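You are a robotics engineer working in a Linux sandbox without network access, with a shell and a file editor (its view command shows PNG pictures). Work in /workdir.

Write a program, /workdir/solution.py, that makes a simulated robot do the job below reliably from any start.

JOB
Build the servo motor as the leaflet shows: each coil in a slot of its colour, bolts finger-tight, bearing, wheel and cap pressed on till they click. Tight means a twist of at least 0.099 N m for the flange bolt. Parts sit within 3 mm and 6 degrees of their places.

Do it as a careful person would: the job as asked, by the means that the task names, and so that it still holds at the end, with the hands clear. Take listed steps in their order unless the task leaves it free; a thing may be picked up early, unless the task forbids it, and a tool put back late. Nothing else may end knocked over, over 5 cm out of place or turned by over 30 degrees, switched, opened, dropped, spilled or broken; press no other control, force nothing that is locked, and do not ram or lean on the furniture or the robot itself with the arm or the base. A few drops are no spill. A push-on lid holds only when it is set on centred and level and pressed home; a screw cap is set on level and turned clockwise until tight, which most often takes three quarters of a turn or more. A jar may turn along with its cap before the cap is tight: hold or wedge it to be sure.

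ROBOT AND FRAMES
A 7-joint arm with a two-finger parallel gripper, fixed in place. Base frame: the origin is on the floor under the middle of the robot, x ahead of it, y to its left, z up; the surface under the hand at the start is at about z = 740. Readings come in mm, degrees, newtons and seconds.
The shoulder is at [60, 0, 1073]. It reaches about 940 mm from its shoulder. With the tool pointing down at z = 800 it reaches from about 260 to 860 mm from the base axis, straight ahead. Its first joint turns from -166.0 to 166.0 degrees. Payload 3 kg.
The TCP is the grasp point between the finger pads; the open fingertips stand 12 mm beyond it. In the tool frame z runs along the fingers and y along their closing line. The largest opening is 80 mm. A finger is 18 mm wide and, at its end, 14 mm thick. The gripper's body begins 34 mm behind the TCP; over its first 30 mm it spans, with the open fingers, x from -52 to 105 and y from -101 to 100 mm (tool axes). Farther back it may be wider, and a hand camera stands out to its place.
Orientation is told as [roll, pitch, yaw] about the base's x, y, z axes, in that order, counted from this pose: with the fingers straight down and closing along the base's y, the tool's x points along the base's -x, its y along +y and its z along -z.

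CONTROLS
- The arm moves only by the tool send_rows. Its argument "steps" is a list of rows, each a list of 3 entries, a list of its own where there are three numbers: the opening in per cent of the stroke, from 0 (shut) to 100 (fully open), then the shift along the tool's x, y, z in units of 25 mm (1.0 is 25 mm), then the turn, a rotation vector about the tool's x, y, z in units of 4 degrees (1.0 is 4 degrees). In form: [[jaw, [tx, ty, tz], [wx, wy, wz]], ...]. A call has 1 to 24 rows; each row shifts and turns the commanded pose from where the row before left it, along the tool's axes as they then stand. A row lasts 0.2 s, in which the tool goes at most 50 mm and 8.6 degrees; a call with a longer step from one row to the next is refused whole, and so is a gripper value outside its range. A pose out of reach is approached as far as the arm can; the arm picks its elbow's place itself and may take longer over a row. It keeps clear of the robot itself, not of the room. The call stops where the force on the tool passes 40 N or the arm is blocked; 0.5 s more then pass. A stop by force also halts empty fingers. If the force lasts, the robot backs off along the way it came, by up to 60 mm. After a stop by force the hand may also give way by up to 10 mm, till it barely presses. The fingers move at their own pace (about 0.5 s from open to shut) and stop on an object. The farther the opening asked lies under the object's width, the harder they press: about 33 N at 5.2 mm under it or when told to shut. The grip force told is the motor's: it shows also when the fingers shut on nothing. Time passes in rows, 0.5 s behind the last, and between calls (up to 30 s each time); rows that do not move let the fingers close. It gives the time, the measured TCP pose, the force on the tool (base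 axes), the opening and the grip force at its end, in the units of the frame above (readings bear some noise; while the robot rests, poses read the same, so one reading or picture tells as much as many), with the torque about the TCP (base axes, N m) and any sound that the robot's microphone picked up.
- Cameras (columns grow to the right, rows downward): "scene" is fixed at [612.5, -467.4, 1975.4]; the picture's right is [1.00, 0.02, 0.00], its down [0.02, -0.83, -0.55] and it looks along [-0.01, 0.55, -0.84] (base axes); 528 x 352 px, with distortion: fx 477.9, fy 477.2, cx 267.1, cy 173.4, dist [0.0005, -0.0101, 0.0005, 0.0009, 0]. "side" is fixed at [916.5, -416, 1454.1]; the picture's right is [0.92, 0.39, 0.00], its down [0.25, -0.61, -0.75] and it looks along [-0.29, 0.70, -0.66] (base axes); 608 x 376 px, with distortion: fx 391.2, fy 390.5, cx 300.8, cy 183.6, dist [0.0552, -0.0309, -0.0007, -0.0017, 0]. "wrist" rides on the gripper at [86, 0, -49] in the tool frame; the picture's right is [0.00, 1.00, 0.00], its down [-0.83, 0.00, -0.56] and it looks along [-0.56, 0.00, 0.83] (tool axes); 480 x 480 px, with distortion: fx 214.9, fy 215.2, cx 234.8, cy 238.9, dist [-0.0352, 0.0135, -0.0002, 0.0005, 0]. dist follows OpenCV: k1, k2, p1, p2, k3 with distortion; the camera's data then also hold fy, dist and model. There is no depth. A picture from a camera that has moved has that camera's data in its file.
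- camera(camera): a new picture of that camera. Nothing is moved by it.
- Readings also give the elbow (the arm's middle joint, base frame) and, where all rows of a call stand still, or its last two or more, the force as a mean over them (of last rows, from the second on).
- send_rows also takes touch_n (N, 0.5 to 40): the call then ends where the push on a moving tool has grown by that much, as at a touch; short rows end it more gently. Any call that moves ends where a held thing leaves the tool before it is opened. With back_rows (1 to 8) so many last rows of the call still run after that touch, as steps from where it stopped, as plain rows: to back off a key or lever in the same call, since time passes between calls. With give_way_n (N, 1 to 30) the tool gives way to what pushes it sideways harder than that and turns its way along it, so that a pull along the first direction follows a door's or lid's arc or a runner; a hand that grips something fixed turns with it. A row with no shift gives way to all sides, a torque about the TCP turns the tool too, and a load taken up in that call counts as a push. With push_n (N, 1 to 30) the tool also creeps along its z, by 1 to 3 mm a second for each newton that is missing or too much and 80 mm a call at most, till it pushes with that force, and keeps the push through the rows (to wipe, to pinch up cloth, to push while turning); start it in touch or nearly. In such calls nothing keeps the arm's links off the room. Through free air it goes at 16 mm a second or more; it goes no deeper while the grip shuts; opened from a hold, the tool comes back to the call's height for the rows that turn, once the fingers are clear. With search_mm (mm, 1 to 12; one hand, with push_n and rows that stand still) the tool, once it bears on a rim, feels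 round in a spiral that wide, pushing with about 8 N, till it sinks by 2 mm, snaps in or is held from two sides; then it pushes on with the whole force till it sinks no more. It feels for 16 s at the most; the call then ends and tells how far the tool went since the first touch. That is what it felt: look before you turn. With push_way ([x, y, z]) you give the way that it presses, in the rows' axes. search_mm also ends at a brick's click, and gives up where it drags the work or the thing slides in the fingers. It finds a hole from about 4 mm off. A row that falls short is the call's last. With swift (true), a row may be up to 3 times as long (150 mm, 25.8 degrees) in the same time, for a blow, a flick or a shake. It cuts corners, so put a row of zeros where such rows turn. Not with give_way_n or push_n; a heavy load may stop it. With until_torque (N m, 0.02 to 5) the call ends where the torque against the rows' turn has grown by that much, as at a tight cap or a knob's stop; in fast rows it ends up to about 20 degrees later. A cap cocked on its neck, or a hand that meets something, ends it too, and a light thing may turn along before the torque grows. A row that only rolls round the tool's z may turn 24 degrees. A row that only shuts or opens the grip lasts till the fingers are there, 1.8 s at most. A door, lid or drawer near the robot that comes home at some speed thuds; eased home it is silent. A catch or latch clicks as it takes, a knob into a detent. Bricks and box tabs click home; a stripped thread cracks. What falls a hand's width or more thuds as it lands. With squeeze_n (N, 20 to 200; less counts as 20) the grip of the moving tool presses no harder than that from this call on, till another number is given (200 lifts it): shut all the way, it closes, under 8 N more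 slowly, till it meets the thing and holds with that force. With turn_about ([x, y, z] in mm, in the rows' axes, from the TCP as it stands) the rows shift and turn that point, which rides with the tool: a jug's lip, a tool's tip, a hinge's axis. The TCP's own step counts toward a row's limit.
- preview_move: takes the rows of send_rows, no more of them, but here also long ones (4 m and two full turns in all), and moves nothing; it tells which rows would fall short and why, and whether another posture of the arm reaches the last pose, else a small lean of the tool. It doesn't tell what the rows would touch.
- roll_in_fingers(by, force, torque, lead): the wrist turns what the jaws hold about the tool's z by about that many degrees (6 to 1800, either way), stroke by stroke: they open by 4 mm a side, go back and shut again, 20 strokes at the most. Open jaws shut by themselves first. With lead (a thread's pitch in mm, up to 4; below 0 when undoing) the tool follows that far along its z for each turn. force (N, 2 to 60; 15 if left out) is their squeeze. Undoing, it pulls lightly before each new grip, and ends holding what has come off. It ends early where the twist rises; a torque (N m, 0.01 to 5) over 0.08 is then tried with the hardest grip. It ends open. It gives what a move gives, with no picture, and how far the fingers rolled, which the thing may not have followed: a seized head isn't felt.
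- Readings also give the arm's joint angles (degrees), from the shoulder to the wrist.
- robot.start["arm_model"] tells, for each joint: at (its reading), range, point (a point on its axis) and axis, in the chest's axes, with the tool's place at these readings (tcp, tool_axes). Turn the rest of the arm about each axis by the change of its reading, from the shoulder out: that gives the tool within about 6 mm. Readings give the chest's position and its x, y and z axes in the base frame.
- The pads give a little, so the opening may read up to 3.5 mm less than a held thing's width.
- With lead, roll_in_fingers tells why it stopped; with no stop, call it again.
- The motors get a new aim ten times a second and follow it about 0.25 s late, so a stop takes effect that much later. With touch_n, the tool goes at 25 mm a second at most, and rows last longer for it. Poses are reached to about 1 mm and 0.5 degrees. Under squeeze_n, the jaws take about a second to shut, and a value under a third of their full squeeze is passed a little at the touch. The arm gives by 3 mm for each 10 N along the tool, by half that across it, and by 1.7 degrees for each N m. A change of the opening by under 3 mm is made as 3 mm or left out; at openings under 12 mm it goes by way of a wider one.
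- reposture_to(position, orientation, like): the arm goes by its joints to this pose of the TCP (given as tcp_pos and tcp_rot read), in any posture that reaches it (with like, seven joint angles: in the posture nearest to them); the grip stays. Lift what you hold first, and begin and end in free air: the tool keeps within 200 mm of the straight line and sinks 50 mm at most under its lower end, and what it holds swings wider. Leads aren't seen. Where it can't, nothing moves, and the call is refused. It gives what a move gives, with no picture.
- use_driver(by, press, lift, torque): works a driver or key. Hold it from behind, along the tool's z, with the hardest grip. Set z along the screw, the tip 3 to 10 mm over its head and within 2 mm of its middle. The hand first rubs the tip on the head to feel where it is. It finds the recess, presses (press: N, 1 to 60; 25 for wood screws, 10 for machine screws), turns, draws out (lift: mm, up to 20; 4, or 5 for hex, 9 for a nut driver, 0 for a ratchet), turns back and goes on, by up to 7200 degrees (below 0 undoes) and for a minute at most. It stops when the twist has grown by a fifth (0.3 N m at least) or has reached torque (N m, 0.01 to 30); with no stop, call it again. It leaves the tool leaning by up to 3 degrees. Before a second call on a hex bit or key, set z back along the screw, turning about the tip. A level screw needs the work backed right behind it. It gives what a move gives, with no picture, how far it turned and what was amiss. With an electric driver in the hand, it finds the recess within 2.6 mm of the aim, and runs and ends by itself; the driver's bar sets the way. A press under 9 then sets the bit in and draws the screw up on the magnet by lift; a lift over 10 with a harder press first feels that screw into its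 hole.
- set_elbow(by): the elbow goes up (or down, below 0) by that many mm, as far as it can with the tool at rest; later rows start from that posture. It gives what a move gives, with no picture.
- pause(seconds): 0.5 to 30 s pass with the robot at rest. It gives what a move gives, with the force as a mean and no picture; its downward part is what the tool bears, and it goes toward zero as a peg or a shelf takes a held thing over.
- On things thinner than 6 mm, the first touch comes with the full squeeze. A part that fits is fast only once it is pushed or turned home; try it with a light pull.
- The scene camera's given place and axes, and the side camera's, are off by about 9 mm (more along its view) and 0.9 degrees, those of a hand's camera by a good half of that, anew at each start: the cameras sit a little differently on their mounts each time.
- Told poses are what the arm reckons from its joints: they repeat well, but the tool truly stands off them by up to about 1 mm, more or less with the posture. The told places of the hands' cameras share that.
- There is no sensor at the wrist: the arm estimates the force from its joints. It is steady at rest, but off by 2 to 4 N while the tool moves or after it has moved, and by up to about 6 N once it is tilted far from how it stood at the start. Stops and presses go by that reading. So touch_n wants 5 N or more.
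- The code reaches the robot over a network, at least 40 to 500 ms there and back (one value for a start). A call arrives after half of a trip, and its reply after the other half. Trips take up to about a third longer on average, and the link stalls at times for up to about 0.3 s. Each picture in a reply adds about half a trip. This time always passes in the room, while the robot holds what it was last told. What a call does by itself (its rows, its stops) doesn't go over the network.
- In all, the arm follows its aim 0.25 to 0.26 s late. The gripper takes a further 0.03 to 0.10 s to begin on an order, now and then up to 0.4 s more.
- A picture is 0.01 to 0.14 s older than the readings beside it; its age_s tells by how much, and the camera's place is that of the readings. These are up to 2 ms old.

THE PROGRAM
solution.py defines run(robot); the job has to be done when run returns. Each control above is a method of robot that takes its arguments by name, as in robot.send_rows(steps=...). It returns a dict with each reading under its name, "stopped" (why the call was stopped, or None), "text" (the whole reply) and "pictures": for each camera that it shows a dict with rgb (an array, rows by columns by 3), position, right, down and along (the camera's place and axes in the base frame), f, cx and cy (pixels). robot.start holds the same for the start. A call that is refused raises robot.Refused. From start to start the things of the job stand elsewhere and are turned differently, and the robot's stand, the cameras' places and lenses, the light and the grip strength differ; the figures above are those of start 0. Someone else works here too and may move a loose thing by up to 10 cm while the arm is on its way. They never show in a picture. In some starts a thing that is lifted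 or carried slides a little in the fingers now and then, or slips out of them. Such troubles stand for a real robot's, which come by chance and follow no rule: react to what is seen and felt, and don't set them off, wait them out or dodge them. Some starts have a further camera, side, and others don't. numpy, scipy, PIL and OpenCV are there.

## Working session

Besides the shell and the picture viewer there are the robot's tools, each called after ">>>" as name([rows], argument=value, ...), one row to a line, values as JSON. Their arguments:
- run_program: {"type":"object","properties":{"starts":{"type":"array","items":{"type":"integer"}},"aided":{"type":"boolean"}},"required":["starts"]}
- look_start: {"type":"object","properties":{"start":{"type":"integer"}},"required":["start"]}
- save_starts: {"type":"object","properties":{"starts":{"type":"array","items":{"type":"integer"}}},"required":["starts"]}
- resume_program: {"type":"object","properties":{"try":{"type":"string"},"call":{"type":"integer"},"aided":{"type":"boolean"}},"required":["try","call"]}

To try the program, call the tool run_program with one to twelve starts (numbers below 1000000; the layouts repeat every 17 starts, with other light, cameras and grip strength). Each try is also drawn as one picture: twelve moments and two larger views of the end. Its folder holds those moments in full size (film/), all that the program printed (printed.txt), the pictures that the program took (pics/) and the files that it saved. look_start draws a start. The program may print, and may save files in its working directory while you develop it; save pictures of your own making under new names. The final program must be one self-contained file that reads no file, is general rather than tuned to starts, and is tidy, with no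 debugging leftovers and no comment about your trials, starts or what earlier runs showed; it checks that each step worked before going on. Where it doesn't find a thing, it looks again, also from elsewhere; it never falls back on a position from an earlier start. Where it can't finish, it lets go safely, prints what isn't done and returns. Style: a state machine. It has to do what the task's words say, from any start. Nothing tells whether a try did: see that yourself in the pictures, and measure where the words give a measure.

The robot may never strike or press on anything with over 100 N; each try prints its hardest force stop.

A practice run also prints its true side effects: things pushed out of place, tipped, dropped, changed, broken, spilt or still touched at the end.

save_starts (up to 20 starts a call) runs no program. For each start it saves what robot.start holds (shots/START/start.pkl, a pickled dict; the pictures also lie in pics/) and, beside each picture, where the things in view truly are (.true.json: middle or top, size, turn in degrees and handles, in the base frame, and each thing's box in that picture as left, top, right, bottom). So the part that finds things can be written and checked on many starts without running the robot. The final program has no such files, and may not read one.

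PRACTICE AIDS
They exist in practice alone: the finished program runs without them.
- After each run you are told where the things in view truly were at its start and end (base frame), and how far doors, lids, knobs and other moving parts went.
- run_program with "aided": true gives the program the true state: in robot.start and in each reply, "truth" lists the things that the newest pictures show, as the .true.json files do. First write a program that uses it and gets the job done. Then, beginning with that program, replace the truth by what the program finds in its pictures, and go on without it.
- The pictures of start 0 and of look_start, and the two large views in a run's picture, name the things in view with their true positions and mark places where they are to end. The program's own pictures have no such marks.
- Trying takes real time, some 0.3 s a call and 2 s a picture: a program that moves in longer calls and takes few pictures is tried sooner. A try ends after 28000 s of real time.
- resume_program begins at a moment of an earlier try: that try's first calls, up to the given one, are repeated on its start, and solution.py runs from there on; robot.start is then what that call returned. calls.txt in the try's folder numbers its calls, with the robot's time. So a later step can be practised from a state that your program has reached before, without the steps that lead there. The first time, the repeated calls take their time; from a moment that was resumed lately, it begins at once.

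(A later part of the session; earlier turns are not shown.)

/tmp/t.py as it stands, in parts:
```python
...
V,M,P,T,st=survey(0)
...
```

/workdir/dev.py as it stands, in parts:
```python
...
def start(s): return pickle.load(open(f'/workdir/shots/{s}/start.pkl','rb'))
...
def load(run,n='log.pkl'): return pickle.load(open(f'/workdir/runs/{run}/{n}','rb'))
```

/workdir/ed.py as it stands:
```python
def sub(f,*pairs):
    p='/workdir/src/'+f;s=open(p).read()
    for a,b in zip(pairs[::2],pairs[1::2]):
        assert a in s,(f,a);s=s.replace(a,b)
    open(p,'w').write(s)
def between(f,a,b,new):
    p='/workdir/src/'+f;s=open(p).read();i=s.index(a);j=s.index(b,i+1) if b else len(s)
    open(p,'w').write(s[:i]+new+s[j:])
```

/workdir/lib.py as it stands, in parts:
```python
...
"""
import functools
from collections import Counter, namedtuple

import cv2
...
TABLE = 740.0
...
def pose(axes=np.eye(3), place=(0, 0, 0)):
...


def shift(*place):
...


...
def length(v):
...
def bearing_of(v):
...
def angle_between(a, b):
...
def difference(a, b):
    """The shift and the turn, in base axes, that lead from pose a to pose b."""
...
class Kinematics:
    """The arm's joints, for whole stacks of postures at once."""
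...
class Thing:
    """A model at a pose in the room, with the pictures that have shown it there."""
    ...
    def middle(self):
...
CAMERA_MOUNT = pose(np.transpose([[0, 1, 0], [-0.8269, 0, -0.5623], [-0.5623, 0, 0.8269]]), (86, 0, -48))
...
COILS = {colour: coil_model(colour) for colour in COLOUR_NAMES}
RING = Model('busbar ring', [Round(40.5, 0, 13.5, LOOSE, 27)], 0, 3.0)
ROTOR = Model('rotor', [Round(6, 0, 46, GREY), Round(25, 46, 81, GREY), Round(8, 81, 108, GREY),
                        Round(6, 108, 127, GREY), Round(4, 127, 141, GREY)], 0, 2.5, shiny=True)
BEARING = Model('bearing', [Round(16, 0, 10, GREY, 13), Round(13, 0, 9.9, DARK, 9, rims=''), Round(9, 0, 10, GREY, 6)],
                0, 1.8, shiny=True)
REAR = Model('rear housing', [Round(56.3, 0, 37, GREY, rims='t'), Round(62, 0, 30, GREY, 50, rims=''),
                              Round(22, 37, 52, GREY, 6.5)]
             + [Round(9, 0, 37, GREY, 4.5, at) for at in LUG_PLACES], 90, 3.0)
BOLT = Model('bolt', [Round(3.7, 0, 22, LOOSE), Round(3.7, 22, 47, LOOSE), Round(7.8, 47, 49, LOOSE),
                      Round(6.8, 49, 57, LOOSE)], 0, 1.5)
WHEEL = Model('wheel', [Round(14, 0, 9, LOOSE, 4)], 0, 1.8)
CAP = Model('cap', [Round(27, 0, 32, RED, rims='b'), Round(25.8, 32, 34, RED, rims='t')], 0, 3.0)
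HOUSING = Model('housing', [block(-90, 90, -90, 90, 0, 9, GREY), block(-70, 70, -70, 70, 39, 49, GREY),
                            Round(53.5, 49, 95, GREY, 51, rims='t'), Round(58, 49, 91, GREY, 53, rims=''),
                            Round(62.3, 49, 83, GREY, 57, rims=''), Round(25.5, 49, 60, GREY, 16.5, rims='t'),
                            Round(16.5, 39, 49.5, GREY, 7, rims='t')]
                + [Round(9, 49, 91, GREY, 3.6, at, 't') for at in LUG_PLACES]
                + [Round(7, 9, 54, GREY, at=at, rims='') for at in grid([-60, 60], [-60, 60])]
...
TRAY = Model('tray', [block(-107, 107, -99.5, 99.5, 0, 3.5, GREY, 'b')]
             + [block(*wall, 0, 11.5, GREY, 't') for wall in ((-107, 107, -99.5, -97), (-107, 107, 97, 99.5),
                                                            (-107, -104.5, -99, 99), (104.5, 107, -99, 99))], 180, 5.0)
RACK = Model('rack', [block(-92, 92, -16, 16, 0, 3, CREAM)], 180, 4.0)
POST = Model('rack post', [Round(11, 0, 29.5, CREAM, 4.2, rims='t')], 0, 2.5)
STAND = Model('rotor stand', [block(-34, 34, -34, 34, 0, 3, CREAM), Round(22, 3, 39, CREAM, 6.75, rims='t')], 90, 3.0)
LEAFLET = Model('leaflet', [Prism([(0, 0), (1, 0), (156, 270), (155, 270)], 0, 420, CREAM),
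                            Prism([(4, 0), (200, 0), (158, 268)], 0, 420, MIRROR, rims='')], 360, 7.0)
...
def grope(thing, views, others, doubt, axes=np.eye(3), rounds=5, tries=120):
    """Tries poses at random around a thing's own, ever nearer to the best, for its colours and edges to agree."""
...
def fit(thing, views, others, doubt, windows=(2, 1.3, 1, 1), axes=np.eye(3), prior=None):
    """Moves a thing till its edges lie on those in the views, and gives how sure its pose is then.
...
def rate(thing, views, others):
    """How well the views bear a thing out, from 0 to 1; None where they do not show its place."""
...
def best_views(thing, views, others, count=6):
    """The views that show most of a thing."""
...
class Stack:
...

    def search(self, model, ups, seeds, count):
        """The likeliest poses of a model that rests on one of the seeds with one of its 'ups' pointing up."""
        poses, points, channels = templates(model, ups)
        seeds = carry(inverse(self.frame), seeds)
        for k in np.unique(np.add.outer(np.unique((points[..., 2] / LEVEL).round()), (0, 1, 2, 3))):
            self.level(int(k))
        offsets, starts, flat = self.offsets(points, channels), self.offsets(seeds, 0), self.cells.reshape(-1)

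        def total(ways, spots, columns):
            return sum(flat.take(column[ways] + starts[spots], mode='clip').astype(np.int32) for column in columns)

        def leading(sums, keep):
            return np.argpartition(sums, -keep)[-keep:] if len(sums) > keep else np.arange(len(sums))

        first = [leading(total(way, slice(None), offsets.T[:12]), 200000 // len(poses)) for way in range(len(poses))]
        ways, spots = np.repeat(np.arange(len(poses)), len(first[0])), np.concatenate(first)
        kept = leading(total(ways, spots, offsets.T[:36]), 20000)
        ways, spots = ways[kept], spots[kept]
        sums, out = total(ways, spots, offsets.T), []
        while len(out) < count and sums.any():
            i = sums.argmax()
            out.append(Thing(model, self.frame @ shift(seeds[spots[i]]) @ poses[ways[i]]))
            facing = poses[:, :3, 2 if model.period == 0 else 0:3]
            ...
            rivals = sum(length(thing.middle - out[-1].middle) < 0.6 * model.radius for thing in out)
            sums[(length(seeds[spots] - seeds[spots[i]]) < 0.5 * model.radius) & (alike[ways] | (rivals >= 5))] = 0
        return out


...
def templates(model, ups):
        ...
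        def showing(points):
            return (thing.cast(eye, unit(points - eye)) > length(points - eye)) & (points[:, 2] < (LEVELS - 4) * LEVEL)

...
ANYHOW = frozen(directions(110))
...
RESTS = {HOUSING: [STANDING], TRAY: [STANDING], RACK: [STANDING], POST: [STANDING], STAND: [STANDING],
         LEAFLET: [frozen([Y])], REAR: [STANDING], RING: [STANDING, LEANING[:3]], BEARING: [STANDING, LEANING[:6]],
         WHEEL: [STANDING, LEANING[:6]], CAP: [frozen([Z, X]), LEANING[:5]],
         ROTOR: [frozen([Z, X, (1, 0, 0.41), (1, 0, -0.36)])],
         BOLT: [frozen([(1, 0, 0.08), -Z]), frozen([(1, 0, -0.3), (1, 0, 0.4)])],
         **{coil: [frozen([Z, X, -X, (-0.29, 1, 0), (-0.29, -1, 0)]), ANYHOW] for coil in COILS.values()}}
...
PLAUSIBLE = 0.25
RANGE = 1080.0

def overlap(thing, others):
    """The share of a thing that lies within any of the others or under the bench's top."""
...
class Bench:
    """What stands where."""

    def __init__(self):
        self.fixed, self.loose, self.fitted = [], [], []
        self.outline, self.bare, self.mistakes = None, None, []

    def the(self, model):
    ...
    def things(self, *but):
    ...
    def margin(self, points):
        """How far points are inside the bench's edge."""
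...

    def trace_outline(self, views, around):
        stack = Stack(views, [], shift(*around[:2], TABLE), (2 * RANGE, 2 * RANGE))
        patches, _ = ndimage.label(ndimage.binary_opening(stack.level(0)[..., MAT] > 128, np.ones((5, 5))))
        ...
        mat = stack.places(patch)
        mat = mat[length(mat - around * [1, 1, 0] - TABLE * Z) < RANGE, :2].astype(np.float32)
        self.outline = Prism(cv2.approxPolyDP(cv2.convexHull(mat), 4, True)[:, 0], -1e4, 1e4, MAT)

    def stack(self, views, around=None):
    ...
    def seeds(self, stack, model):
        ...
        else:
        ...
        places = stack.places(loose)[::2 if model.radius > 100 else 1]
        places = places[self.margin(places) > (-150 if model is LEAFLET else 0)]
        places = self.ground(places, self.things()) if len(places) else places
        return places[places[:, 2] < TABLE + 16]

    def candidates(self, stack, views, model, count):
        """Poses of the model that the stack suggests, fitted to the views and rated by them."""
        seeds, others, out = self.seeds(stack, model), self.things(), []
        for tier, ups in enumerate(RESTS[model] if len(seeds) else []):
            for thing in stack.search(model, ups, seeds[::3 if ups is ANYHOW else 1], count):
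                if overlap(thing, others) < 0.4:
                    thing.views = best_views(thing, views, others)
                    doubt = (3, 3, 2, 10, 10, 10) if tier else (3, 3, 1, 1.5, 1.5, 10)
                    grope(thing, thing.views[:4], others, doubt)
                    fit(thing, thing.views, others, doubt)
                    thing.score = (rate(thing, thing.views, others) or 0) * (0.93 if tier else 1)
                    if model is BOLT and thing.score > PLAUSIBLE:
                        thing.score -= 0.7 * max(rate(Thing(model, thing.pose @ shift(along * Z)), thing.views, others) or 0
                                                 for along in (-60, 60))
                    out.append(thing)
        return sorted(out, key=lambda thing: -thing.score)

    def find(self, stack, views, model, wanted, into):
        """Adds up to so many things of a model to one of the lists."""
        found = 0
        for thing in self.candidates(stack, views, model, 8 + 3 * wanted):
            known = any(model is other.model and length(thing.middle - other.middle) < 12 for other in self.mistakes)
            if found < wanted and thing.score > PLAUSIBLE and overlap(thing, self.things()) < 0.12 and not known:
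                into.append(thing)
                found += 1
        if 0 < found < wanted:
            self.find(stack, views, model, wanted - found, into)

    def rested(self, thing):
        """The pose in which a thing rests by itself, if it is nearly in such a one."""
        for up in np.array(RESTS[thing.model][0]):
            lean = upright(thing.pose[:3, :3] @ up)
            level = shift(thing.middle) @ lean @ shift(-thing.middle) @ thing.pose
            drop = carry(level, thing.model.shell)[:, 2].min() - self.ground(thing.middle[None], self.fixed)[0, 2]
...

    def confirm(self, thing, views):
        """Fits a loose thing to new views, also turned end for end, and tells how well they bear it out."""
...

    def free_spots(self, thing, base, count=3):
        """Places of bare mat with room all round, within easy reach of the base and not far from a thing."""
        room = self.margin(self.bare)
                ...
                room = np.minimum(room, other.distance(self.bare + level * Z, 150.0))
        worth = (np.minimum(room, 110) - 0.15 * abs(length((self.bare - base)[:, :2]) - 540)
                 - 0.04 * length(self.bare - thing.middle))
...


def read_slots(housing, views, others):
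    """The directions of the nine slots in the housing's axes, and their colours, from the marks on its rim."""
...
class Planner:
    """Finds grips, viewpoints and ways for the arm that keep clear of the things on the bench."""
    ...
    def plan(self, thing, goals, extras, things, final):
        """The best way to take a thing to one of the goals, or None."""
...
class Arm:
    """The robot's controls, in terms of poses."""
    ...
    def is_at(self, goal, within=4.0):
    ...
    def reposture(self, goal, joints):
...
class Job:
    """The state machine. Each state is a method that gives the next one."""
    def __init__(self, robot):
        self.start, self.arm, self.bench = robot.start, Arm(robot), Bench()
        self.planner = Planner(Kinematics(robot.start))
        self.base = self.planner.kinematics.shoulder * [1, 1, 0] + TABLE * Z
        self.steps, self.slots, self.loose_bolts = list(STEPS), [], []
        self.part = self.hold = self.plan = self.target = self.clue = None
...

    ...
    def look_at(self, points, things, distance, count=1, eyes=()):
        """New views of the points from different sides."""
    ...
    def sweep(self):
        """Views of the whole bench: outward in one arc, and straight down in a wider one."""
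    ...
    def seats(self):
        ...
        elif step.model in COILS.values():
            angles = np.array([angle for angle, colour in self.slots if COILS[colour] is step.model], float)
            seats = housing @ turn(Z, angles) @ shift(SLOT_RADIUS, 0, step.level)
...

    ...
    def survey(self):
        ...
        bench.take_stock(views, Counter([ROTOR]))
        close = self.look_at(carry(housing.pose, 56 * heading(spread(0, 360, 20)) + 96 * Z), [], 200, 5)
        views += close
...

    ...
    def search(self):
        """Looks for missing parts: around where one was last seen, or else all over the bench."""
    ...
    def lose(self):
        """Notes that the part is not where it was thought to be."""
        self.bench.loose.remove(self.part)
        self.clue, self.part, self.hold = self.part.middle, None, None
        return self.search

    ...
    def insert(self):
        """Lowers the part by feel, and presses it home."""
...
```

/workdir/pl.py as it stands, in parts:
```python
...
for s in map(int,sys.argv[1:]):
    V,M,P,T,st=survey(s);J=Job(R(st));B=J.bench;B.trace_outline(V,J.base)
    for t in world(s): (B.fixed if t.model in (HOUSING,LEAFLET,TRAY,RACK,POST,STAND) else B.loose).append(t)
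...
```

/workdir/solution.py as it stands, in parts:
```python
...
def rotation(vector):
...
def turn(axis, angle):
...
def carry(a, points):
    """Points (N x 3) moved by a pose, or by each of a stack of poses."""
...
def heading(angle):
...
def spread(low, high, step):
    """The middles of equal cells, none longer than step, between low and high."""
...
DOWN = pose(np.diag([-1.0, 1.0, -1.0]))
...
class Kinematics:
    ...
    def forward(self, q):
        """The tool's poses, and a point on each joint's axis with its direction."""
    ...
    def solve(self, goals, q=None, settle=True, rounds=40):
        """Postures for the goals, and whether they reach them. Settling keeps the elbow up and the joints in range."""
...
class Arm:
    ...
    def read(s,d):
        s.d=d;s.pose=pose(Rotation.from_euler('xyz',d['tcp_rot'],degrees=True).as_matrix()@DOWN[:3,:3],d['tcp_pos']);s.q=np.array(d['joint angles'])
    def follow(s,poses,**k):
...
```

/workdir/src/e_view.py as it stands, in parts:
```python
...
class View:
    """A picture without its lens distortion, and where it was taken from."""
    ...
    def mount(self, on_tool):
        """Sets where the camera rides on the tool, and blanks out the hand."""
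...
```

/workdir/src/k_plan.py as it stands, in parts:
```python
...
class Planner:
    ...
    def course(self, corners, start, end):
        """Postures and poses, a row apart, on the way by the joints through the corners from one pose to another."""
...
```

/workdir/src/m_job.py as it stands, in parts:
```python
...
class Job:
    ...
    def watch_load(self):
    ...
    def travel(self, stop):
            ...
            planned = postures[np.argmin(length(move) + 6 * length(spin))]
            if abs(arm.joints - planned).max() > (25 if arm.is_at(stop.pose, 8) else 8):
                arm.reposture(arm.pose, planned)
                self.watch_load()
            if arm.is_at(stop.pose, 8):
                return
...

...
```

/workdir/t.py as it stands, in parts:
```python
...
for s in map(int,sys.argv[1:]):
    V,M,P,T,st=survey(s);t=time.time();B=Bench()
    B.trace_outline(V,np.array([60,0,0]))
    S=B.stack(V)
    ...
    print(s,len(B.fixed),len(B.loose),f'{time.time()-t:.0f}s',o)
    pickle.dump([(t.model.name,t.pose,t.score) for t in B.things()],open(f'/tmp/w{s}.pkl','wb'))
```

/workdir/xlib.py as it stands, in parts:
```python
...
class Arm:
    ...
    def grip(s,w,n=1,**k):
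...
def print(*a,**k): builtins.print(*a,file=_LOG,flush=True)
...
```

```bash
cd /workdir && python3 - <<'E'
from ed import *
sub('h_search.py','''    def search(self, model, ups, seeds, count):
        """The likeliest poses of a model that rests on one of the seeds with one of its 'ups' pointing up."""''','''    def search(self, model, ups, seeds):
        """Yields the likeliest poses of a model that rests on one of the seeds with one of its 'ups' pointing up."""''',
'while len(out) < count and sums.any():','while len(out) < 100 and sums.any():',
'''& (alike[ways] | (rivals >= 5))] = 0
        return out
''','''& (alike[ways] | (rivals >= 5))] = 0
            yield Thing(model, out[-1].pose)
''')
between('i_world.py','    def candidates(','    def rested(','''    def candidates(self, stack, views, model, count):
        """Poses of the model that the stack suggests, on the mat or on something, fitted to the views and rated."""
        seeds, others, out = self.seeds(stack, model), self.things(), []
        raised = seeds[:, 2] > TABLE + 1
        for (tier, ups), some in itertools.product(enumerate(RESTS[model]), (seeds[~raised], seeds[raised])):
            found = stack.search(model, ups, some[::3 if ups is ANYHOW else 1]) if len(some) else []
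            for thing in itertools.islice((thing for thing in found if overlap(thing, others) < 0.3), count):
                thing.views = best_views(thing, views, others)
                doubt = (3, 3, 2, 10, 10, 10) if tier else (3, 3, 1, 1.5, 1.5, 10)
                grope(thing, thing.views[:4], others, doubt)
                fit(thing, thing.views, others, doubt)
                thing.score = (rate(thing, thing.views, others) or 0) * (0.93 if tier else 1)
                if model is BOLT and thing.score > PLAUSIBLE:
                    thing.score -= 0.7 * max(rate(Thing(model, thing.pose @ shift(along * Z)), thing.views, others) or 0
                                             for along in (-60, 60))
                thing.score -= 0.07 * sum(model is other.model and length(thing.middle - other.middle) < 15
                                          for other in self.mistakes)
                out.append(thing)
        return sorted(out, key=lambda thing: -thing.score)

    def find(self, stack, views, model, wanted, into):
        """Adds up to so many things of a model to one of the lists."""
        found = 0
        for thing in self.candidates(stack, views, model, 4 + 2 * wanted):
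            if found < wanted and thing.score > 0.9 * PLAUSIBLE and overlap(thing, self.things()) < 0.12:
                into.append(thing)
                found += 1
                if into is self.loose and model is not BOLT:
                    self.confirm(thing, thing.views)
        if 0 < found < wanted:
            self.find(stack, views, model, wanted - found, into)

''')
sub('i_world.py',"        places = places[self.margin(places) > (-150 if model is LEAFLET else 0)]\n","""        places = places[self.margin(places) > (-150 if model is LEAFLET else 0)]
        places = places[length(places - self.base) < (RANGE + 150 if model is LEAFLET else REACH)]
""","RANGE = 1080.0","RANGE, REACH = 1080.0, 980.0","    def __init__(self):\n        self.fixed,","    def __init__(self, base):\n        self.base, self.fixed,","= [], [], []\n","= base, [], [], []\n",
"def trace_outline(self, views, around):","def trace_outline(self, views):","shift(*around[:2], TABLE), (2 * RANGE","shift(self.base), (2 * RANGE","length(mat - around * [1, 1, 0] - TABLE * Z)","length(mat - self.base)",
"def free_spots(self, thing, base, count=3):","def free_spots(self, thing, count=3):","length((self.bare - base)[:, :2])","length(self.bare - self.base)","within easy reach of the base and","within easy reach and")
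sub('a_base.py','import functools\n','import functools\nimport itertools\n')
sub('m_job.py','''        self.start, self.arm, self.bench = robot.start, Arm(robot), Bench()
        self.planner = Planner(Kinematics(robot.start))
        self.base = self.planner.kinematics.shoulder * [1, 1, 0] + TABLE * Z
''','''        self.start, self.arm, self.planner = robot.start, Arm(robot), Planner(Kinematics(robot.start))
        self.bench = Bench(self.planner.kinematics.shoulder * [1, 1, 0] + TABLE * Z)
''','self.base','self.bench.base','trace_outline(views, self.bench.base)','trace_outline(views)','free_spots(self.part, self.bench.base)','free_spots(self.part)',
"        self.bench.loose.remove(self.part)\n        self.clue","        self.bench.loose.remove(self.part)\n        self.bench.mistakes.append(self.part)\n        self.clue",
"np.array([angle for angle, colour in self.slots if COILS[colour] is step.model], float)","np.array([angle for angle, colour in self.slots if COILS[colour] is step.model], float)",
"(thing.cast","(thing.cast") if False else None
sub('m_job.py','''        self.start, self.arm, self.bench = robot.start, Arm(robot), Bench()
        self.planner = Planner(Kinematics(robot.start))
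        self.base = self.planner.kinematics.shoulder * [1, 1, 0] + TABLE * Z
''','''        self.start, self.arm, self.planner = robot.start, Arm(robot), Planner(Kinematics(robot.start))
        self.bench = Bench(self.planner.kinematics.shoulder * [1, 1, 0] + TABLE * Z)
''','self.base','self.bench.base','trace_outline(views, self.bench.base)','trace_outline(views)','free_spots(self.part, self.bench.base)','free_spots(self.part)',
"        self.bench.loose.remove(self.part)\n        self.clue","        self.bench.loose.remove(self.part)\n        self.bench.mistakes.append(self.part)\n        self.clue",
"+ 96 * Z), [], 200, 5)","+ 96 * Z), [housing], 200, 5)")
E
sed -i 's/B=Bench()/B=Bench(np.array([60,0,TABLE]))/; s/B.trace_outline(V,np.array(\[60,0,0\]))/B.trace_outline(V)/' t.py; sed -i 's/B.trace_outline(V,J.base)/B.trace_outline(V)/; s/J.base/B.base/' pl.py
cat > src/z_dev.py <<'E'


# ---- development logging
import pickle,time,traceback,resource
np.set_printoptions(suppress=True,linewidth=250,precision=1)
LOG=open('log.txt','w');DATA=dict(pics=[],states=[]);T0=time.time()
def log(*a): print(*a,file=LOG,flush=True)
class Spy:
    def __init__(s,r): s.r=r;s.start=r.start;s.Refused=r.Refused;s.t=0;s.n=0;s.job=None
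    def __getattr__(s,name):
        def call(**k):
            s.n+=1
            try: d=getattr(s.r,name)(**k)
            except s.r.Refused as e: log('   REFUSED',name,e);raise
            s.t=d.get('time') or s.t;J=s.job
            if name=='camera':
                p=dict(d['pictures']['wrist']);p['rgb']=cv2.imencode('.png',np.ascontiguousarray(p['rgb']))[1];p.update(tool=J.arm.pose,w=J.arm.opening,state=len(DATA['states'])-1,truth=d.get('truth'),hold=J.hold)
                DATA['pics'].append(p);log('   pic',len(DATA['pics'])-1)
            else:
                extra=[l for l in d['text'].split('\n') if not l.startswith(('time','tcp_','contact_f','moment','grip_w','grasp_f','joint a','elbow','chest','stops so','mean f'))]
                o={a:b for a,b in k.items() if a not in('steps','push_way','position','orientation','like')}
                log(f"   #{s.n} t{s.t:.0f} {name[:4]}{len(k.get('steps',[])) or ''}",o or '',np.array(d['tcp_pos']),'F',np.array(d['contact_force']),'w',d['grip_width'],' | '.join(extra)[:300 if name[:4]=='roll' else 110])
            return d
        return call
def spy_state(name):
    f=getattr(Job,name)
    def g(s):
        p=s.part
        DATA['states'].append(dict(name=name,mount=s.arm.mount,slots=s.slots,steps=len(s.steps),hold=s.hold,part=p and (p.model.name,p.pose),**{k:[(t.model.name,t.pose,t.score) for t in getattr(s.bench,k)] for k in('fixed','loose','fitted')}))
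        log(f'{name.upper()} [{len(DATA["states"])-1}]',*((p.model.name,p.middle,f'yaw{bearing_of(p.pose[:3,0]):.1f} tilt{p.tilt:.1f} s{p.score or 0:.2f}') if p else ()),f'real{time.time()-T0:.0f} cpu{time.process_time():.0f}')
        try: r=f(s)
        except Trouble: log('  TROUBLE',traceback.format_exc().strip().split('\n')[-4:-2]);raise
        if name in('survey','search'): log('  ',*(f'{t.model.name}{t.middle.round()}t{t.tilt:.0f}s{t.score:.2f}' for t in s.bench.loose+s.bench.fixed[:1]),s.slots[:3] if name=='survey' else '')
        if name=='prepare' and s.plan: P=s.plan;log(f'   plan home={s.target.home} w{P.grip.width} grip{P.grip.cost:.1f} pick{P.pick.cost:.1f}/{angle_between(P.pick.pose[:3,2],-Z):.0f} open{P.pick.opening:.0f} place{P.place.cost:.1f}/{angle_between(P.place.pose[:3,2],-Z):.0f}',P.goal[:3,3])
        if name=='carry' and r.__name__=='insert': log('   goal',s.plan.goal[:3,3],'sight',s.sight)
        if name=='check' and p: log('   checked',p.middle,f'tilt{p.tilt:.1f} yaw{bearing_of(p.pose[:3,0]):.1f} s{p.score or 0:.2f}')
        return r
    g.__name__=name;setattr(Job,name,g)
for n in 'survey choose search inspect prepare approach grasp carry put_back insert release check tighten recover finish'.split(): spy_state(n)
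def _m(s,view,f=Job.measure_in_hand):
    b=s.part.pose=s.arm.pose@s.hold;f(s,view);R=s.arm.pose[:3,:3];c=shift(s.part.model.middle);m,w=difference(b@c,s.part.pose@c)
    log('   inhand',m@R,w@R,f's{rate(s.part,[view],s.others()) or 0:.2f}')
Job.measure_in_hand=_m
def _c(s,t,v,f=Bench.confirm):
    a=t.middle;r=f(s,t,v)
    if len(v)<4: log('   confirm',t.model.name,t.middle-a,f'tilt{t.tilt:.0f}',r and round(r,2))
    return r
Bench.confirm=_c
def run(robot):
    S=Spy(robot);J=S.job=Job(S)
    DEV(J)
    try: J.run()
    except Exception: log(traceback.format_exc());print(traceback.format_exc()[-600:])
    log('END t',S.t,'mem',resource.getrusage(0).ru_maxrss//1000,'cpu',time.process_time())
    DATA['start']=robot.start;pickle.dump(DATA,open('log.pkl','wb'))
def DEV(J): pass
E
cat > build.sh <<'E'
cd /workdir; cat src/[a-y]_*.py > lib.py; cat lib.py src/z_dev.py > solution.py; [ -n "$1" ] && echo "$1" >> solution.py; true
E
sh build.sh; sh par.sh t.py "0 4" "9 10"; sh par.sh pl.py "0 2 4 1 3 5" "6 8 11 7 9 10" | grep -v "bolt.*home=True"
```

```text
0 9 19 78s   rear .53  cap .56  busb .74  roto .62  red  .52|.50|.48  yell .61|.58|.38 [542. 441. 767.] y-1 t176/21  blue .54|.54|.51  bear .50  whee .81  bolt .36|.34|.30|.29 [321. 342. 744.]
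4 9 19 84s   rear .60  cap .60  busb .75  roto .38  red  .61|.60|.56  yell .60|.60|.58  blue .57|.55|.50  bear .64  whee .70  bolt .44|.37|.32 [ 423. -364.  747.]|.31
9 9 18 87s   rear .49  cap .49  busb .73  roto .57  red  .43|.41|.41  yell .56|.54|.49  blue .46|.31  bear .42  whee .73  bolt .39 [415. 575. 747.]|.36|.30|.30
10 9 19 81s   rear .56  cap .63  busb .76  roto .50  red  .56|.50|.48  yell .66|.58|.54  blue .53|.53|.54  bear .69  whee .75  bolt .38 [584. 482. 747.]|.34|.33|.26
0 yaw 44.9 10 brybrybry
  red co r631 t0 home=False w30 grip16.4 pick2.2/10 place0.6/9 3.3s
  FAIL yellow coil [541.75 441.3  766.99] 176 0.38 3.5s
  busbar r772 t0 home=False w13.5 grip0.0 pick2.4/0 place0.5/0 2.3s
  rotor r865 t0 home=True w12 grip4.0 pick2.2/30 place2.2/29 0.8s
  rear h r891 t0 home=False w44 grip11.1 pick6.7/50 place2.6/50 1.2s
  bolt r504 t85 home=False w57 grip9.4 pick10.1/10 place0.6/9 1.5s
  bolt r576 t85 home=False w8 grip7.0 pick1.5/4 place0.6/4 1.6s
2 yaw 134.9 0 ybrybrybr
  red co r667 t0 home=True w21 grip0.0 pick6.5/12 place2.3/0 0.4s
  yellow r695 t90 home=False w21 grip10.0 pick3.3/15 place0.8/16 3.1s
  yellow r668 t90 home=False w21 grip8.0 pick4.6/33 place6.8/59 1.6s
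  blue c r693 t0 home=True w21 grip0.0 pick6.5/5 place2.4/0 0.3s
  bolt r400 t85 home=False w57 grip9.4 pick1.8/9 place0.6/9 1.9s
  bolt r561 t85 home=False w57 grip13.0 pick10.9/29 place3.3/29 1.4s
4 yaw 180.0 30 ybrybrybr
  busbar r827 t0 home=True w13.5 grip1.8 pick2.2/20 place4.4/19 0.8s
  FAIL rotor [ 821.08 -437.17  764.98] 90 0.38 0.2s
  bolt r458 t87 home=False w15 grip14.0 pick7.6/27 place2.5/29 1.8s
  bolt r762 t85 home=False w8 grip7.0 pick14.4/4 place0.5/4 1.8s
  bolt r732 t85 home=False w8 grip7.0 pick25.6/10 place0.6/10 2.2s
1 yaw 135.2 0 ybrybrybr
  rear h r871 t0 home=True w44 grip4.0 pick4.3/30 place1.9/29 0.6s
  bolt r692 t85 home=False w57 grip10.8 pick6.6/19 place0.9/19 1.2s
  bolt r771 t85 home=False w8 grip11.0 pick9.4/4 place0.6/4 1.7s
  bolt r782 t85 home=False w57 grip15.0 pick8.4/0 place0.5/0 1.5s
3 yaw 44.9 10 brybrybry
  blue c r546 t0 home=False w30 grip16.4 pick1.8/10 place0.6/9 4.5s
  bolt r423 t85 home=False w15 grip16.0 pick13.0/20 place0.9/20 0.6s
  bolt r703 t85 home=False w8 grip7.0 pick0.9/4 place0.5/4 2.0s
5 yaw 179.9 30 ybrybrybr
  yellow r754 t0 home=True w21 grip0.0 pick6.4/5 place2.4/0 0.2s
  blue c r607 t0 home=False w30 grip16.4 pick1.6/10 place0.6/9 5.8s
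  blue c r759 t0 home=True w21 grip0.0 pick4.5/5 place4.9/0 0.2s
  busbar r842 t0 home=True w13.5 grip1.8 pick6.4/19 place4.4/19 1.0s
  bolt r506 t85 home=False w8 grip7.0 pick3.7/24 place1.0/24 2.8s
  FAIL bolt [ 696.46 -849.42  746.28] 85 0.29 1.4s
6 yaw 134.8 0 ybrybrybr
  yellow r437 t56 home=False w30 grip20.0 pick6.1/5 place2.9/50 2.1s
  yellow r746 t90 home=False w21 grip10.0 pick6.3/20 place1.1/25 2.0s
  yellow r536 t90 home=False w21 grip8.0 pick9.1/29 place3.5/59 2.0s
  blue c r658 t0 home=True w21 grip0.4 pick4.8/11 place3.7/9 0.4s
  bolt r655 t85 home=False w57 grip9.4 pick2.6/9 place0.6/9 1.5s
  bolt r676 t85 home=False w57 grip10.8 pick5.6/19 place0.9/19 1.6s
8 yaw 134.9 0 ybrybrybr
  blue c r627 t0 home=False w30 grip16.0 pick8.7/12 place0.5/0 4.6s
  FAIL bolt [509.48 402.73 752.34] 108 0.26 1.1s
11 yaw 134.9 0 ybrybrybr
  red co r572 t0 home=True w21 grip0.4 pick5.4/11 place2.4/9 0.3s
  bolt r443 t88 home=False w57 grip10.8 pick5.5/20 place0.9/19 1.7s
  FAIL bolt [759.76 489.14 761.57] 92 0.39 0.2s
7 yaw 45.0 10 brybrybry
  yellow r706 t0 home=True w21 grip1.8 pick1.3/19 place8.1/19 0.3s
  bolt r644 t85 home=False w57 grip9.4 pick4.1/9 place0.6/9 1.9s
9 yaw 134.9 0 ybrybrybr
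  red co r740 t0 home=True w21 grip0.4 pick6.2/11 place2.4/9 0.3s
  red co r826 t0 home=True w21 grip0.0 pick10.7/12 place2.3/0 0.3s
  none blue coil
  bolt r791 t85 home=False w57 grip9.4 pick20.5/9 place0.6/9 2.1s
10 yaw 134.8 0 ybrybrybr
  red co r723 t0 home=True w21 grip0.4 pick6.9/9 place2.4/9 0.2s
  yellow r486 t0 home=True w21 grip0.4 pick5.3/11 place2.4/9 0.2s
  yellow r621 t0 home=True w21 grip1.8 pick5.7/20 place2.7/19 0.2s
  bolt r377 t85 home=False w57 grip9.0 pick3.1/0 place0.5/0 0.7s
  bolt r433 t85 home=False w57 grip9.4 pick22.4/10 place0.6/9 1.1s
  bolt r712 t85 home=False w8 grip7.0 pick5.2/10 place0.6/10 2.1s
```

>>> run_program(starts=[2,7])

```text
start 2: the program ran to its end; ended at 0 s after 0 calls; force stops 0; side effects: none; picture: runs/010_start2/film.png
truly, at the start (base frame, mm): red coil middle [504.0, 600.0, 771.0], turned 173.0 degrees; yellow coil middle [267.0, 306.0, 771.0], turned 122.0 degrees; blue coil middle [129.0, 650.0, 771.0], turned -26.0 degrees; red coil middle [183.0, 483.0, 774.0], turned 156.0 degrees; yellow coil middle [351.0, 631.0, 751.0], turned -58.0 degrees; blue coil middle [387.0, 249.0, 774.0], turned 42.0 degrees; red coil middle [448.0, 543.0, 771.0], turned -82.0 degrees; yellow coil middle [116.0, 427.0, 771.0], turned 63.0 degrees; blue coil middle [518.0, 520.0, 771.0], turned 30.0 degrees; servo rotor middle [597.0, 366.0, 810.0], turned -36.0 degrees; busbar ring middle [512.0, 238.0, 747.0], turned -128.0 degrees; rear housing middle [848.0, 166.0, 766.0], turned 54.0 degrees; sealed bearing middle [704.0, 356.0, 745.0], turned -133.0 degrees; flange bolt middle [444.0, 125.0, 746.0], turned -167.0 degrees; flange bolt middle [412.0, 189.0, 746.0], turned 122.0 degrees;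 flange bolt middle [223.0, 363.0, 746.0], turned -109.0 degrees
truly, at the end (base frame, mm): red coil middle [504.0, 600.0, 771.0], turned 173.0 degrees; yellow coil middle [267.0, 306.0, 771.0], turned 122.0 degrees; blue coil middle [129.0, 650.0, 771.0], turned -26.0 degrees; red coil middle [183.0, 483.0, 774.0], turned 156.0 degrees; yellow coil middle [351.0, 631.0, 751.0], turned -58.0 degrees; blue coil middle [387.0, 249.0, 774.0], turned 42.0 degrees; red coil middle [448.0, 543.0, 771.0], turned -82.0 degrees; yellow coil middle [116.0, 427.0, 771.0], turned 63.0 degrees; blue coil middle [518.0, 520.0, 771.0], turned 30.0 degrees; servo rotor middle [597.0, 366.0, 810.0], turned -36.0 degrees; busbar ring middle [512.0, 238.0, 747.0], turned -128.0 degrees; rear housing middle [848.0, 166.0, 766.0], turned 54.0 degrees; sealed bearing middle [704.0, 356.0, 745.0], turned -133.0 degrees; flange bolt middle [444.0, 125.0, 746.0], turned -167.0 degrees; flange bolt middle [412.0, 189.0, 746.0], turned 122.0 degrees; flange bolt middle [223.0, 363.0, 746.0], turned -109.0 degrees
oints, 80, cost))
    ~~~~~~~~~~~^^^^^^^^^^^^^^^^^^^^^^^^^^^^^^
  File "solution.py", line 1458, in travel
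    postures, poses = self.planner.route(arm.joints, arm.pose, stop, arm.opening, load, self.obstacles())
                      ~~~~~~~~~~~~~~~~~~^^^^^^^^^^^^^^^^^^^^^^^^^^^^^^^^^^^^^^^^^^^^^^^^^^^^^^^^^^^^^^^^^
  File "solution.py", line 1312, in route
    corners = [joints] + [self.raised(joints, up)] * (up > 0) + [self.raised(stop.joints, down)] * (down > 0)
                         ~~~~~~~~~~~~~~~~~~~~~~~~~~^~~~~~~~~~
TypeError: can't multiply sequence by non-int of type 'numpy.bool'

start 7: the program ran to its end; ended at 0 s after 0 calls; force stops 0; side effects: none; picture: runs/010_start7/film.png
truly, at the start (base frame, mm): red coil middle [171.0, 804.0, 771.0], turned -144.0 degrees; yellow coil middle [427.0, 602.0, 771.0], turned -164.0 degrees; blue coil middle [310.0, 455.0, 771.0], turned 73.0 degrees; red coil middle [366.0, 523.0, 771.0], turned -104.0 degrees; yellow coil middle [154.0, 477.0, 771.0], turned -71.0 degrees; blue coil middle [46.0, 667.0, 771.0], turned 113.0 degrees; red coil middle [245.0, 686.0, 774.0], turned -56.0 degrees; yellow coil middle [292.0, 578.0, 774.0], turned 15.0 degrees; blue coil middle [391.0, 685.0, 771.0], turned 108.0 degrees; servo rotor middle [426.0, 344.0, 810.0], turned -20.0 degrees; busbar ring middle [552.0, 239.0, 747.0], turned -92.0 degrees; rear housing middle [805.0, 221.0, 766.0], turned 174.0 degrees; sealed bearing middle [653.0, 96.0, 745.0], turned 137.0 degrees; flange bolt middle [235.0, 378.0, 746.0], turned -115.0 degrees; flange bolt middle [575.0, 386.0, 746.0], turned -3.0 degrees; flange bolt middle [687.0, 287.0, 746.0], turned -26.0 degrees
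truly, at the end (base frame, mm): red coil middle [171.0, 804.0, 771.0], turned -144.0 degrees; yellow coil middle [427.0, 602.0, 771.0], turned -164.0 degrees; blue coil middle [310.0, 455.0, 771.0], turned 73.0 degrees; red coil middle [366.0, 523.0, 771.0], turned -104.0 degrees; yellow coil middle [154.0, 477.0, 771.0], turned -71.0 degrees; blue coil middle [46.0, 667.0, 771.0], turned 113.0 degrees; red coil middle [245.0, 686.0, 774.0], turned -56.0 degrees; yellow coil middle [292.0, 578.0, 774.0], turned 15.0 degrees; blue coil middle [391.0, 685.0, 771.0], turned 108.0 degrees; servo rotor middle [426.0, 344.0, 810.0], turned -20.0 degrees; busbar ring middle [552.0, 239.0, 747.0], turned -92.0 degrees; rear housing middle [805.0, 221.0, 766.0], turned 174.0 degrees; sealed bearing middle [653.0, 96.0, 745.0], turned 137.0 degrees; flange bolt middle [235.0, 378.0, 746.0], turned -115.0 degrees; flange bolt middle [575.0, 386.0, 746.0], turned -3.0 degrees; flange bolt middle [687.0, 287.0, 746.0], turned -26.0 degrees
oints, 80, cost))
    ~~~~~~~~~~~^^^^^^^^^^^^^^^^^^^^^^^^^^^^^^
  File "solution.py", line 1458, in travel
    postures, poses = self.planner.route(arm.joints, arm.pose, stop, arm.opening, load, self.obstacles())
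                      ~~~~~~~~~~~~~~~~~~^^^^^^^^^^^^^^^^^^^^^^^^^^^^^^^^^^^^^^^^^^^^^^^^^^^^^^^^^^^^^^^^^
  File "solution.py", line 1312, in route
    corners = [joints] + [self.raised(joints, up)] * (up > 0) + [self.raised(stop.joints, down)] * (down > 0)
                         ~~~~~~~~~~~~~~~~~~~~~~~~~~^~~~~~~~~~
TypeError: can't multiply sequence by non-int of type 'numpy.bool'
```

```bash
cd /workdir && python3 - <<'E'
from ed import *
sub('k_plan.py','''            corners = [joints] + [self.raised(joints, up)] * (up > 0) + [self.raised(stop.joints, down)] * (down > 0)
            postures, poses = self.course(corners + [stop.joints], start, stop.pose)
''','''            corners = [self.raised(end, height) for end, height in ((joints, up), (stop.joints, down)) if height]
            postures, poses = self.course([joints, *corners, stop.joints], start, stop.pose)
''')
E
cat > fake.py <<'E'
"kinematic stand-in for the robot, to shake out plain errors; pictures are not real"
import sys,os;sys.path.insert(0,'/workdir');os.makedirs('/tmp/fk',exist_ok=True);os.chdir('/tmp/fk')
exec(open('/workdir/solution.py').read())
s=int(sys.argv[1]);L=pickle.load(open(f'/workdir/runs/009_start{s}/log.pkl','rb'))
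MODELS={m.name:m for m in [HOUSING,LEAFLET,TRAY,RACK,POST,STAND,REAR,CAP,RING,ROTOR,BEARING,WHEEL,BOLT,*COILS.values()]}
class Fake:
    Refused=KeyError
    def __init__(s):
        s.start=L['start'];s.K=Kinematics(s.start);s.q=np.array(s.start['joint angles']);s.T=pose(DOWN[:3,:3],s.start['tcp_pos']);s.t=0;s.w=80;s.worst=0
    def reply(s,text=''): return dict(tcp_pos=s.T[:3,3].tolist(),tcp_rot=Rotation.from_matrix((s.T@DOWN)[:3,:3]).as_euler('xyz',degrees=True),contact_force=[0,0,0],grip_width=s.w,stopped=None,text=text,time=s.t,**{'joint angles':s.q})
    def send_rows(s,steps,**k):
        assert len(steps)<=24
        for j,m,w in steps:
            assert length(np.array(m))<=2 and length(np.array(w))*4<=8.6 and 0<=j<=100,(j,m,w)
            s.T=s.T@pose(rotation(np.array(w)*4),np.array(m)*25);q,ok=s.K.solve(s.T[None],s.q,False);s.q=q[0];s.t+=.2
            if not ok[0]: log('   SHORT',s.q)
            s.w=j*.8 if j else JOB.plan.grip.width-.7
        s.t+=.7;return s.reply('heard: snap' if 'push_n' in k else '')
    def reposture_to(s,position,orientation,like):
        q=s.K.solve(s.T[None],like,False)[0][0];P=s.K.forward(s.q+np.linspace(0,1,9)[:,None]*(q-s.q))[0];log('   REPO',abs(q-s.q).max().round(),'dev',length(P[:,:3,3]-P[0,:3,3]).max().round());s.q=q;s.t+=2;return s.reply()
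    def roll_in_fingers(s,**k): return s.reply('twist')
    def camera(s,camera): return dict(pictures=dict(wrist=L['views'][3]))
def survey(J):
    B=J.bench;V=[View(p,p['tool'],p['w']) for p in L['views']]
    for v in V: v.mount(CAMERA_MOUNT)
    J.sweep();B.trace_outline(V)
    for n,p,c in pickle.load(open(f'/tmp/w{s}.pkl','rb')): t=Thing(MODELS[n],p,score=c);(B.fixed if t.model in (HOUSING,LEAFLET,TRAY,RACK,POST,STAND) else B.loose).append(t)
    H=B.the(HOUSING);H.pose=shift(*H.pose[:2,3],TABLE)@turn(Z,bearing_of(H.pose[:3,0]));J.slots=read_slots(H,V[-5:],[]);J.look_at(carry(H.pose, 56 * heading(spread(0, 360, 20)) + 96 * Z), [H], 200, 5);return J.choose
Job.survey=survey;_fit=fit;fit=lambda *a,**k:np.ones(6);grope=lambda *a,**k:None;rate=lambda *a:.5
def DEV(J):
    global JOB;JOB=J
run(Fake())
E
sh build.sh; python3 fake.py 2; grep -c REPO /tmp/fk/log.txt; grep "REPO\|SHORT\|TROUB" /tmp/fk/log.txt | tr -s ' \n' ' ' | cut -c1-1500; tail -3 /tmp/fk/log.txt
```

```text
The motor is built.
19
 REPO 28.0 dev 5.0 REPO 27.0 dev 0.0 REPO 54.0 dev 20.0 REPO 30.0 dev 2.0 REPO 35.0 dev 4.0 REPO 37.0 dev 29.0 REPO 39.0 dev 32.0 REPO 26.0 dev 10.0 REPO 26.0 dev 10.0 REPO 28.0 dev 9.0 REPO 32.0 dev 5.0 REPO 31.0 dev 8.0 REPO 75.0 dev 38.0 REPO 26.0 dev 4.0 REPO 32.0 dev 9.0 REPO 39.0 dev 7.0 REPO 40.0 dev 16.0 REPO 35.0 dev 18.0 REPO 26.0 dev 8.0 
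FINISH [217] real40 cpu47
   #547 t779 send3  [ 459.9  388.7 1025. ] F [0 0 0] w 60.0 
END t 778.7000000000273 mem 482 cpu 46.633674209
```

```bash
cd /workdir && python3 - <<'E'
from ed import *
sub('m_job.py','''            if abs(arm.joints - planned).max() > (25 if arm.is_at(stop.pose, 8) else 8):
                arm.reposture(arm.pose, planned)
                self.watch_load()
''','''            drift, here = abs(arm.joints - planned).max(), arm.pose
            if drift > (25 if arm.is_at(stop.pose, 8) else 8):
                for joints in np.linspace(arm.joints, planned, int(drift / 33) + 2)[1:]:
                    arm.reposture(here, joints)
                    self.watch_load()
''')
E
sh build.sh
```

```text
(no output)
```

>>> run_program(starts=[2,7])

```text
start 2: the program ran to its end; ended at 2221 s after 737 calls; force stops 0; side effects: none; picture: runs/011_start2/film.png
truly, at the start (base frame, mm): red coil middle [504.0, 600.0, 771.0], turned 173.0 degrees; yellow coil middle [267.0, 306.0, 771.0], turned 122.0 degrees; blue coil middle [129.0, 650.0, 771.0], turned -26.0 degrees; red coil middle [183.0, 483.0, 774.0], turned 156.0 degrees; yellow coil middle [351.0, 631.0, 751.0], turned -58.0 degrees; blue coil middle [387.0, 249.0, 774.0], turned 42.0 degrees; red coil middle [448.0, 543.0, 771.0], turned -82.0 degrees; yellow coil middle [116.0, 427.0, 771.0], turned 63.0 degrees; blue coil middle [518.0, 520.0, 771.0], turned 30.0 degrees; servo rotor middle [597.0, 366.0, 810.0], turned -36.0 degrees; busbar ring middle [512.0, 238.0, 747.0], turned -128.0 degrees; rear housing middle [848.0, 166.0, 766.0], turned 54.0 degrees; sealed bearing middle [704.0, 356.0, 745.0], turned -133.0 degrees; flange bolt middle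 [444.0, 125.0, 746.0], turned -167.0 degrees; flange bolt middle [412.0, 189.0, 746.0], turned 122.0 degrees; flange bolt middle [223.0, 363.0, 746.0], turned -109.0 degrees
truly, at the end (base frame, mm): red coil middle [748.0, -108.0, 750.0], turned -29.0 degrees; yellow coil middle [267.0, 306.0, 771.0], turned 122.0 degrees; blue coil middle [129.0, 650.0, 771.0], turned -26.0 degrees; red coil middle [433.0, 416.0, 823.0], turned 135.0 degrees; yellow coil middle [351.0, 631.0, 751.0], turned -58.0 degrees; blue coil middle [387.0, 249.0, 774.0], turned 42.0 degrees; red coil middle [475.0, 355.0, 823.0], turned -64.0 degrees; yellow coil middle [116.0, 427.0, 771.0], turned 63.0 degrees; blue coil middle [518.0, 520.0, 771.0], turned 30.0 degrees; servo rotor middle [597.0, 366.0, 810.0], turned -36.0 degrees; busbar ring middle [512.0, 238.0, 747.0], turned -128.0 degrees; rear housing middle [848.0, 166.0, 766.0], turned 54.0 degrees; sealed bearing middle [704.0, 356.0, 745.0], turned -133.0 degrees; flange bolt middle [444.0, 125.0, 746.0], turned -167.0 degrees; flange bolt middle [412.0, 189.0, 746.0], turned 122.0 degrees; flange bolt middle [223.0, 363.0, 746.0], turned -109.0 degrees
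Not done: 1 x red coil, 3 x yellow coil, 3 x blue coil, 1 x busbar ring, 1 x rotor, 1 x bearing, 1 x rear housing, 4 x bolt, 1 x wheel, 1 x cap

start 7: the program ran to its end; ended at 1794 s after 809 calls; force stops 0; side effects: none; picture: runs/011_start7/film.png
truly, at the start (base frame, mm): red coil middle [171.0, 804.0, 771.0], turned -144.0 degrees; yellow coil middle [427.0, 602.0, 771.0], turned -164.0 degrees; blue coil middle [310.0, 455.0, 771.0], turned 73.0 degrees; red coil middle [366.0, 523.0, 771.0], turned -104.0 degrees; yellow coil middle [154.0, 477.0, 771.0], turned -71.0 degrees; blue coil middle [46.0, 667.0, 771.0], turned 113.0 degrees; red coil middle [245.0, 686.0, 774.0], turned -56.0 degrees; yellow coil middle [292.0, 578.0, 774.0], turned 15.0 degrees; blue coil middle [391.0, 685.0, 771.0], turned 108.0 degrees; servo rotor middle [426.0, 344.0, 810.0], turned -20.0 degrees; busbar ring middle [552.0, 239.0, 747.0], turned -92.0 degrees; rear housing middle [805.0, 221.0, 766.0], turned 174.0 degrees; sealed bearing middle [653.0, 96.0, 745.0], turned 137.0 degrees; flange bolt middle [235.0, 378.0, 746.0], turned -115.0 degrees; flange bolt middle [575.0, 386.0, 746.0], turned -3.0 degrees; flange bolt middle [687.0, 287.0, 746.0], turned -26.0 degrees
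truly, at the end (base frame, mm): red coil middle [457.0, 497.0, 823.0], turned 95.0 degrees; yellow coil middle [450.0, 424.0, 823.0], turned -105.0 degrees; blue coil middle [423.0, 463.0, 823.0], turned 175.0 degrees; red coil middle [429.0, 439.0, 823.0], turned -145.0 degrees; yellow coil middle [495.0, 469.0, 823.0], turned 15.0 degrees; blue coil middle [481.0, 490.0, 823.0], turned 55.0 degrees; red coil middle [493.0, 444.0, 823.0], turned -25.0 degrees; yellow coil middle [434.0, 486.0, 823.0], turned 135.0 degrees; blue coil middle [476.0, 426.0, 823.0], turned -65.0 degrees; servo rotor middle [460.0, 460.0, 827.0], turned -13.0 degrees; busbar ring middle [460.0, 460.0, 855.0], turned -137.0 degrees; rear housing middle [459.0, 460.0, 858.0], turned -136.0 degrees; sealed bearing middle [460.0, 460.0, 871.0], turned -176.0 degrees; flange bolt middle [235.0, 378.0, 746.0], turned -115.0 degrees; flange bolt middle [575.0, 386.0, 746.0], turned -3.0 degrees; flange bolt middle [526.0, 460.0, 859.0], turned -66.0 degrees
Not done: 2 x bolt, 1 x wheel, 1 x cap, tightening 2 x bolt
```

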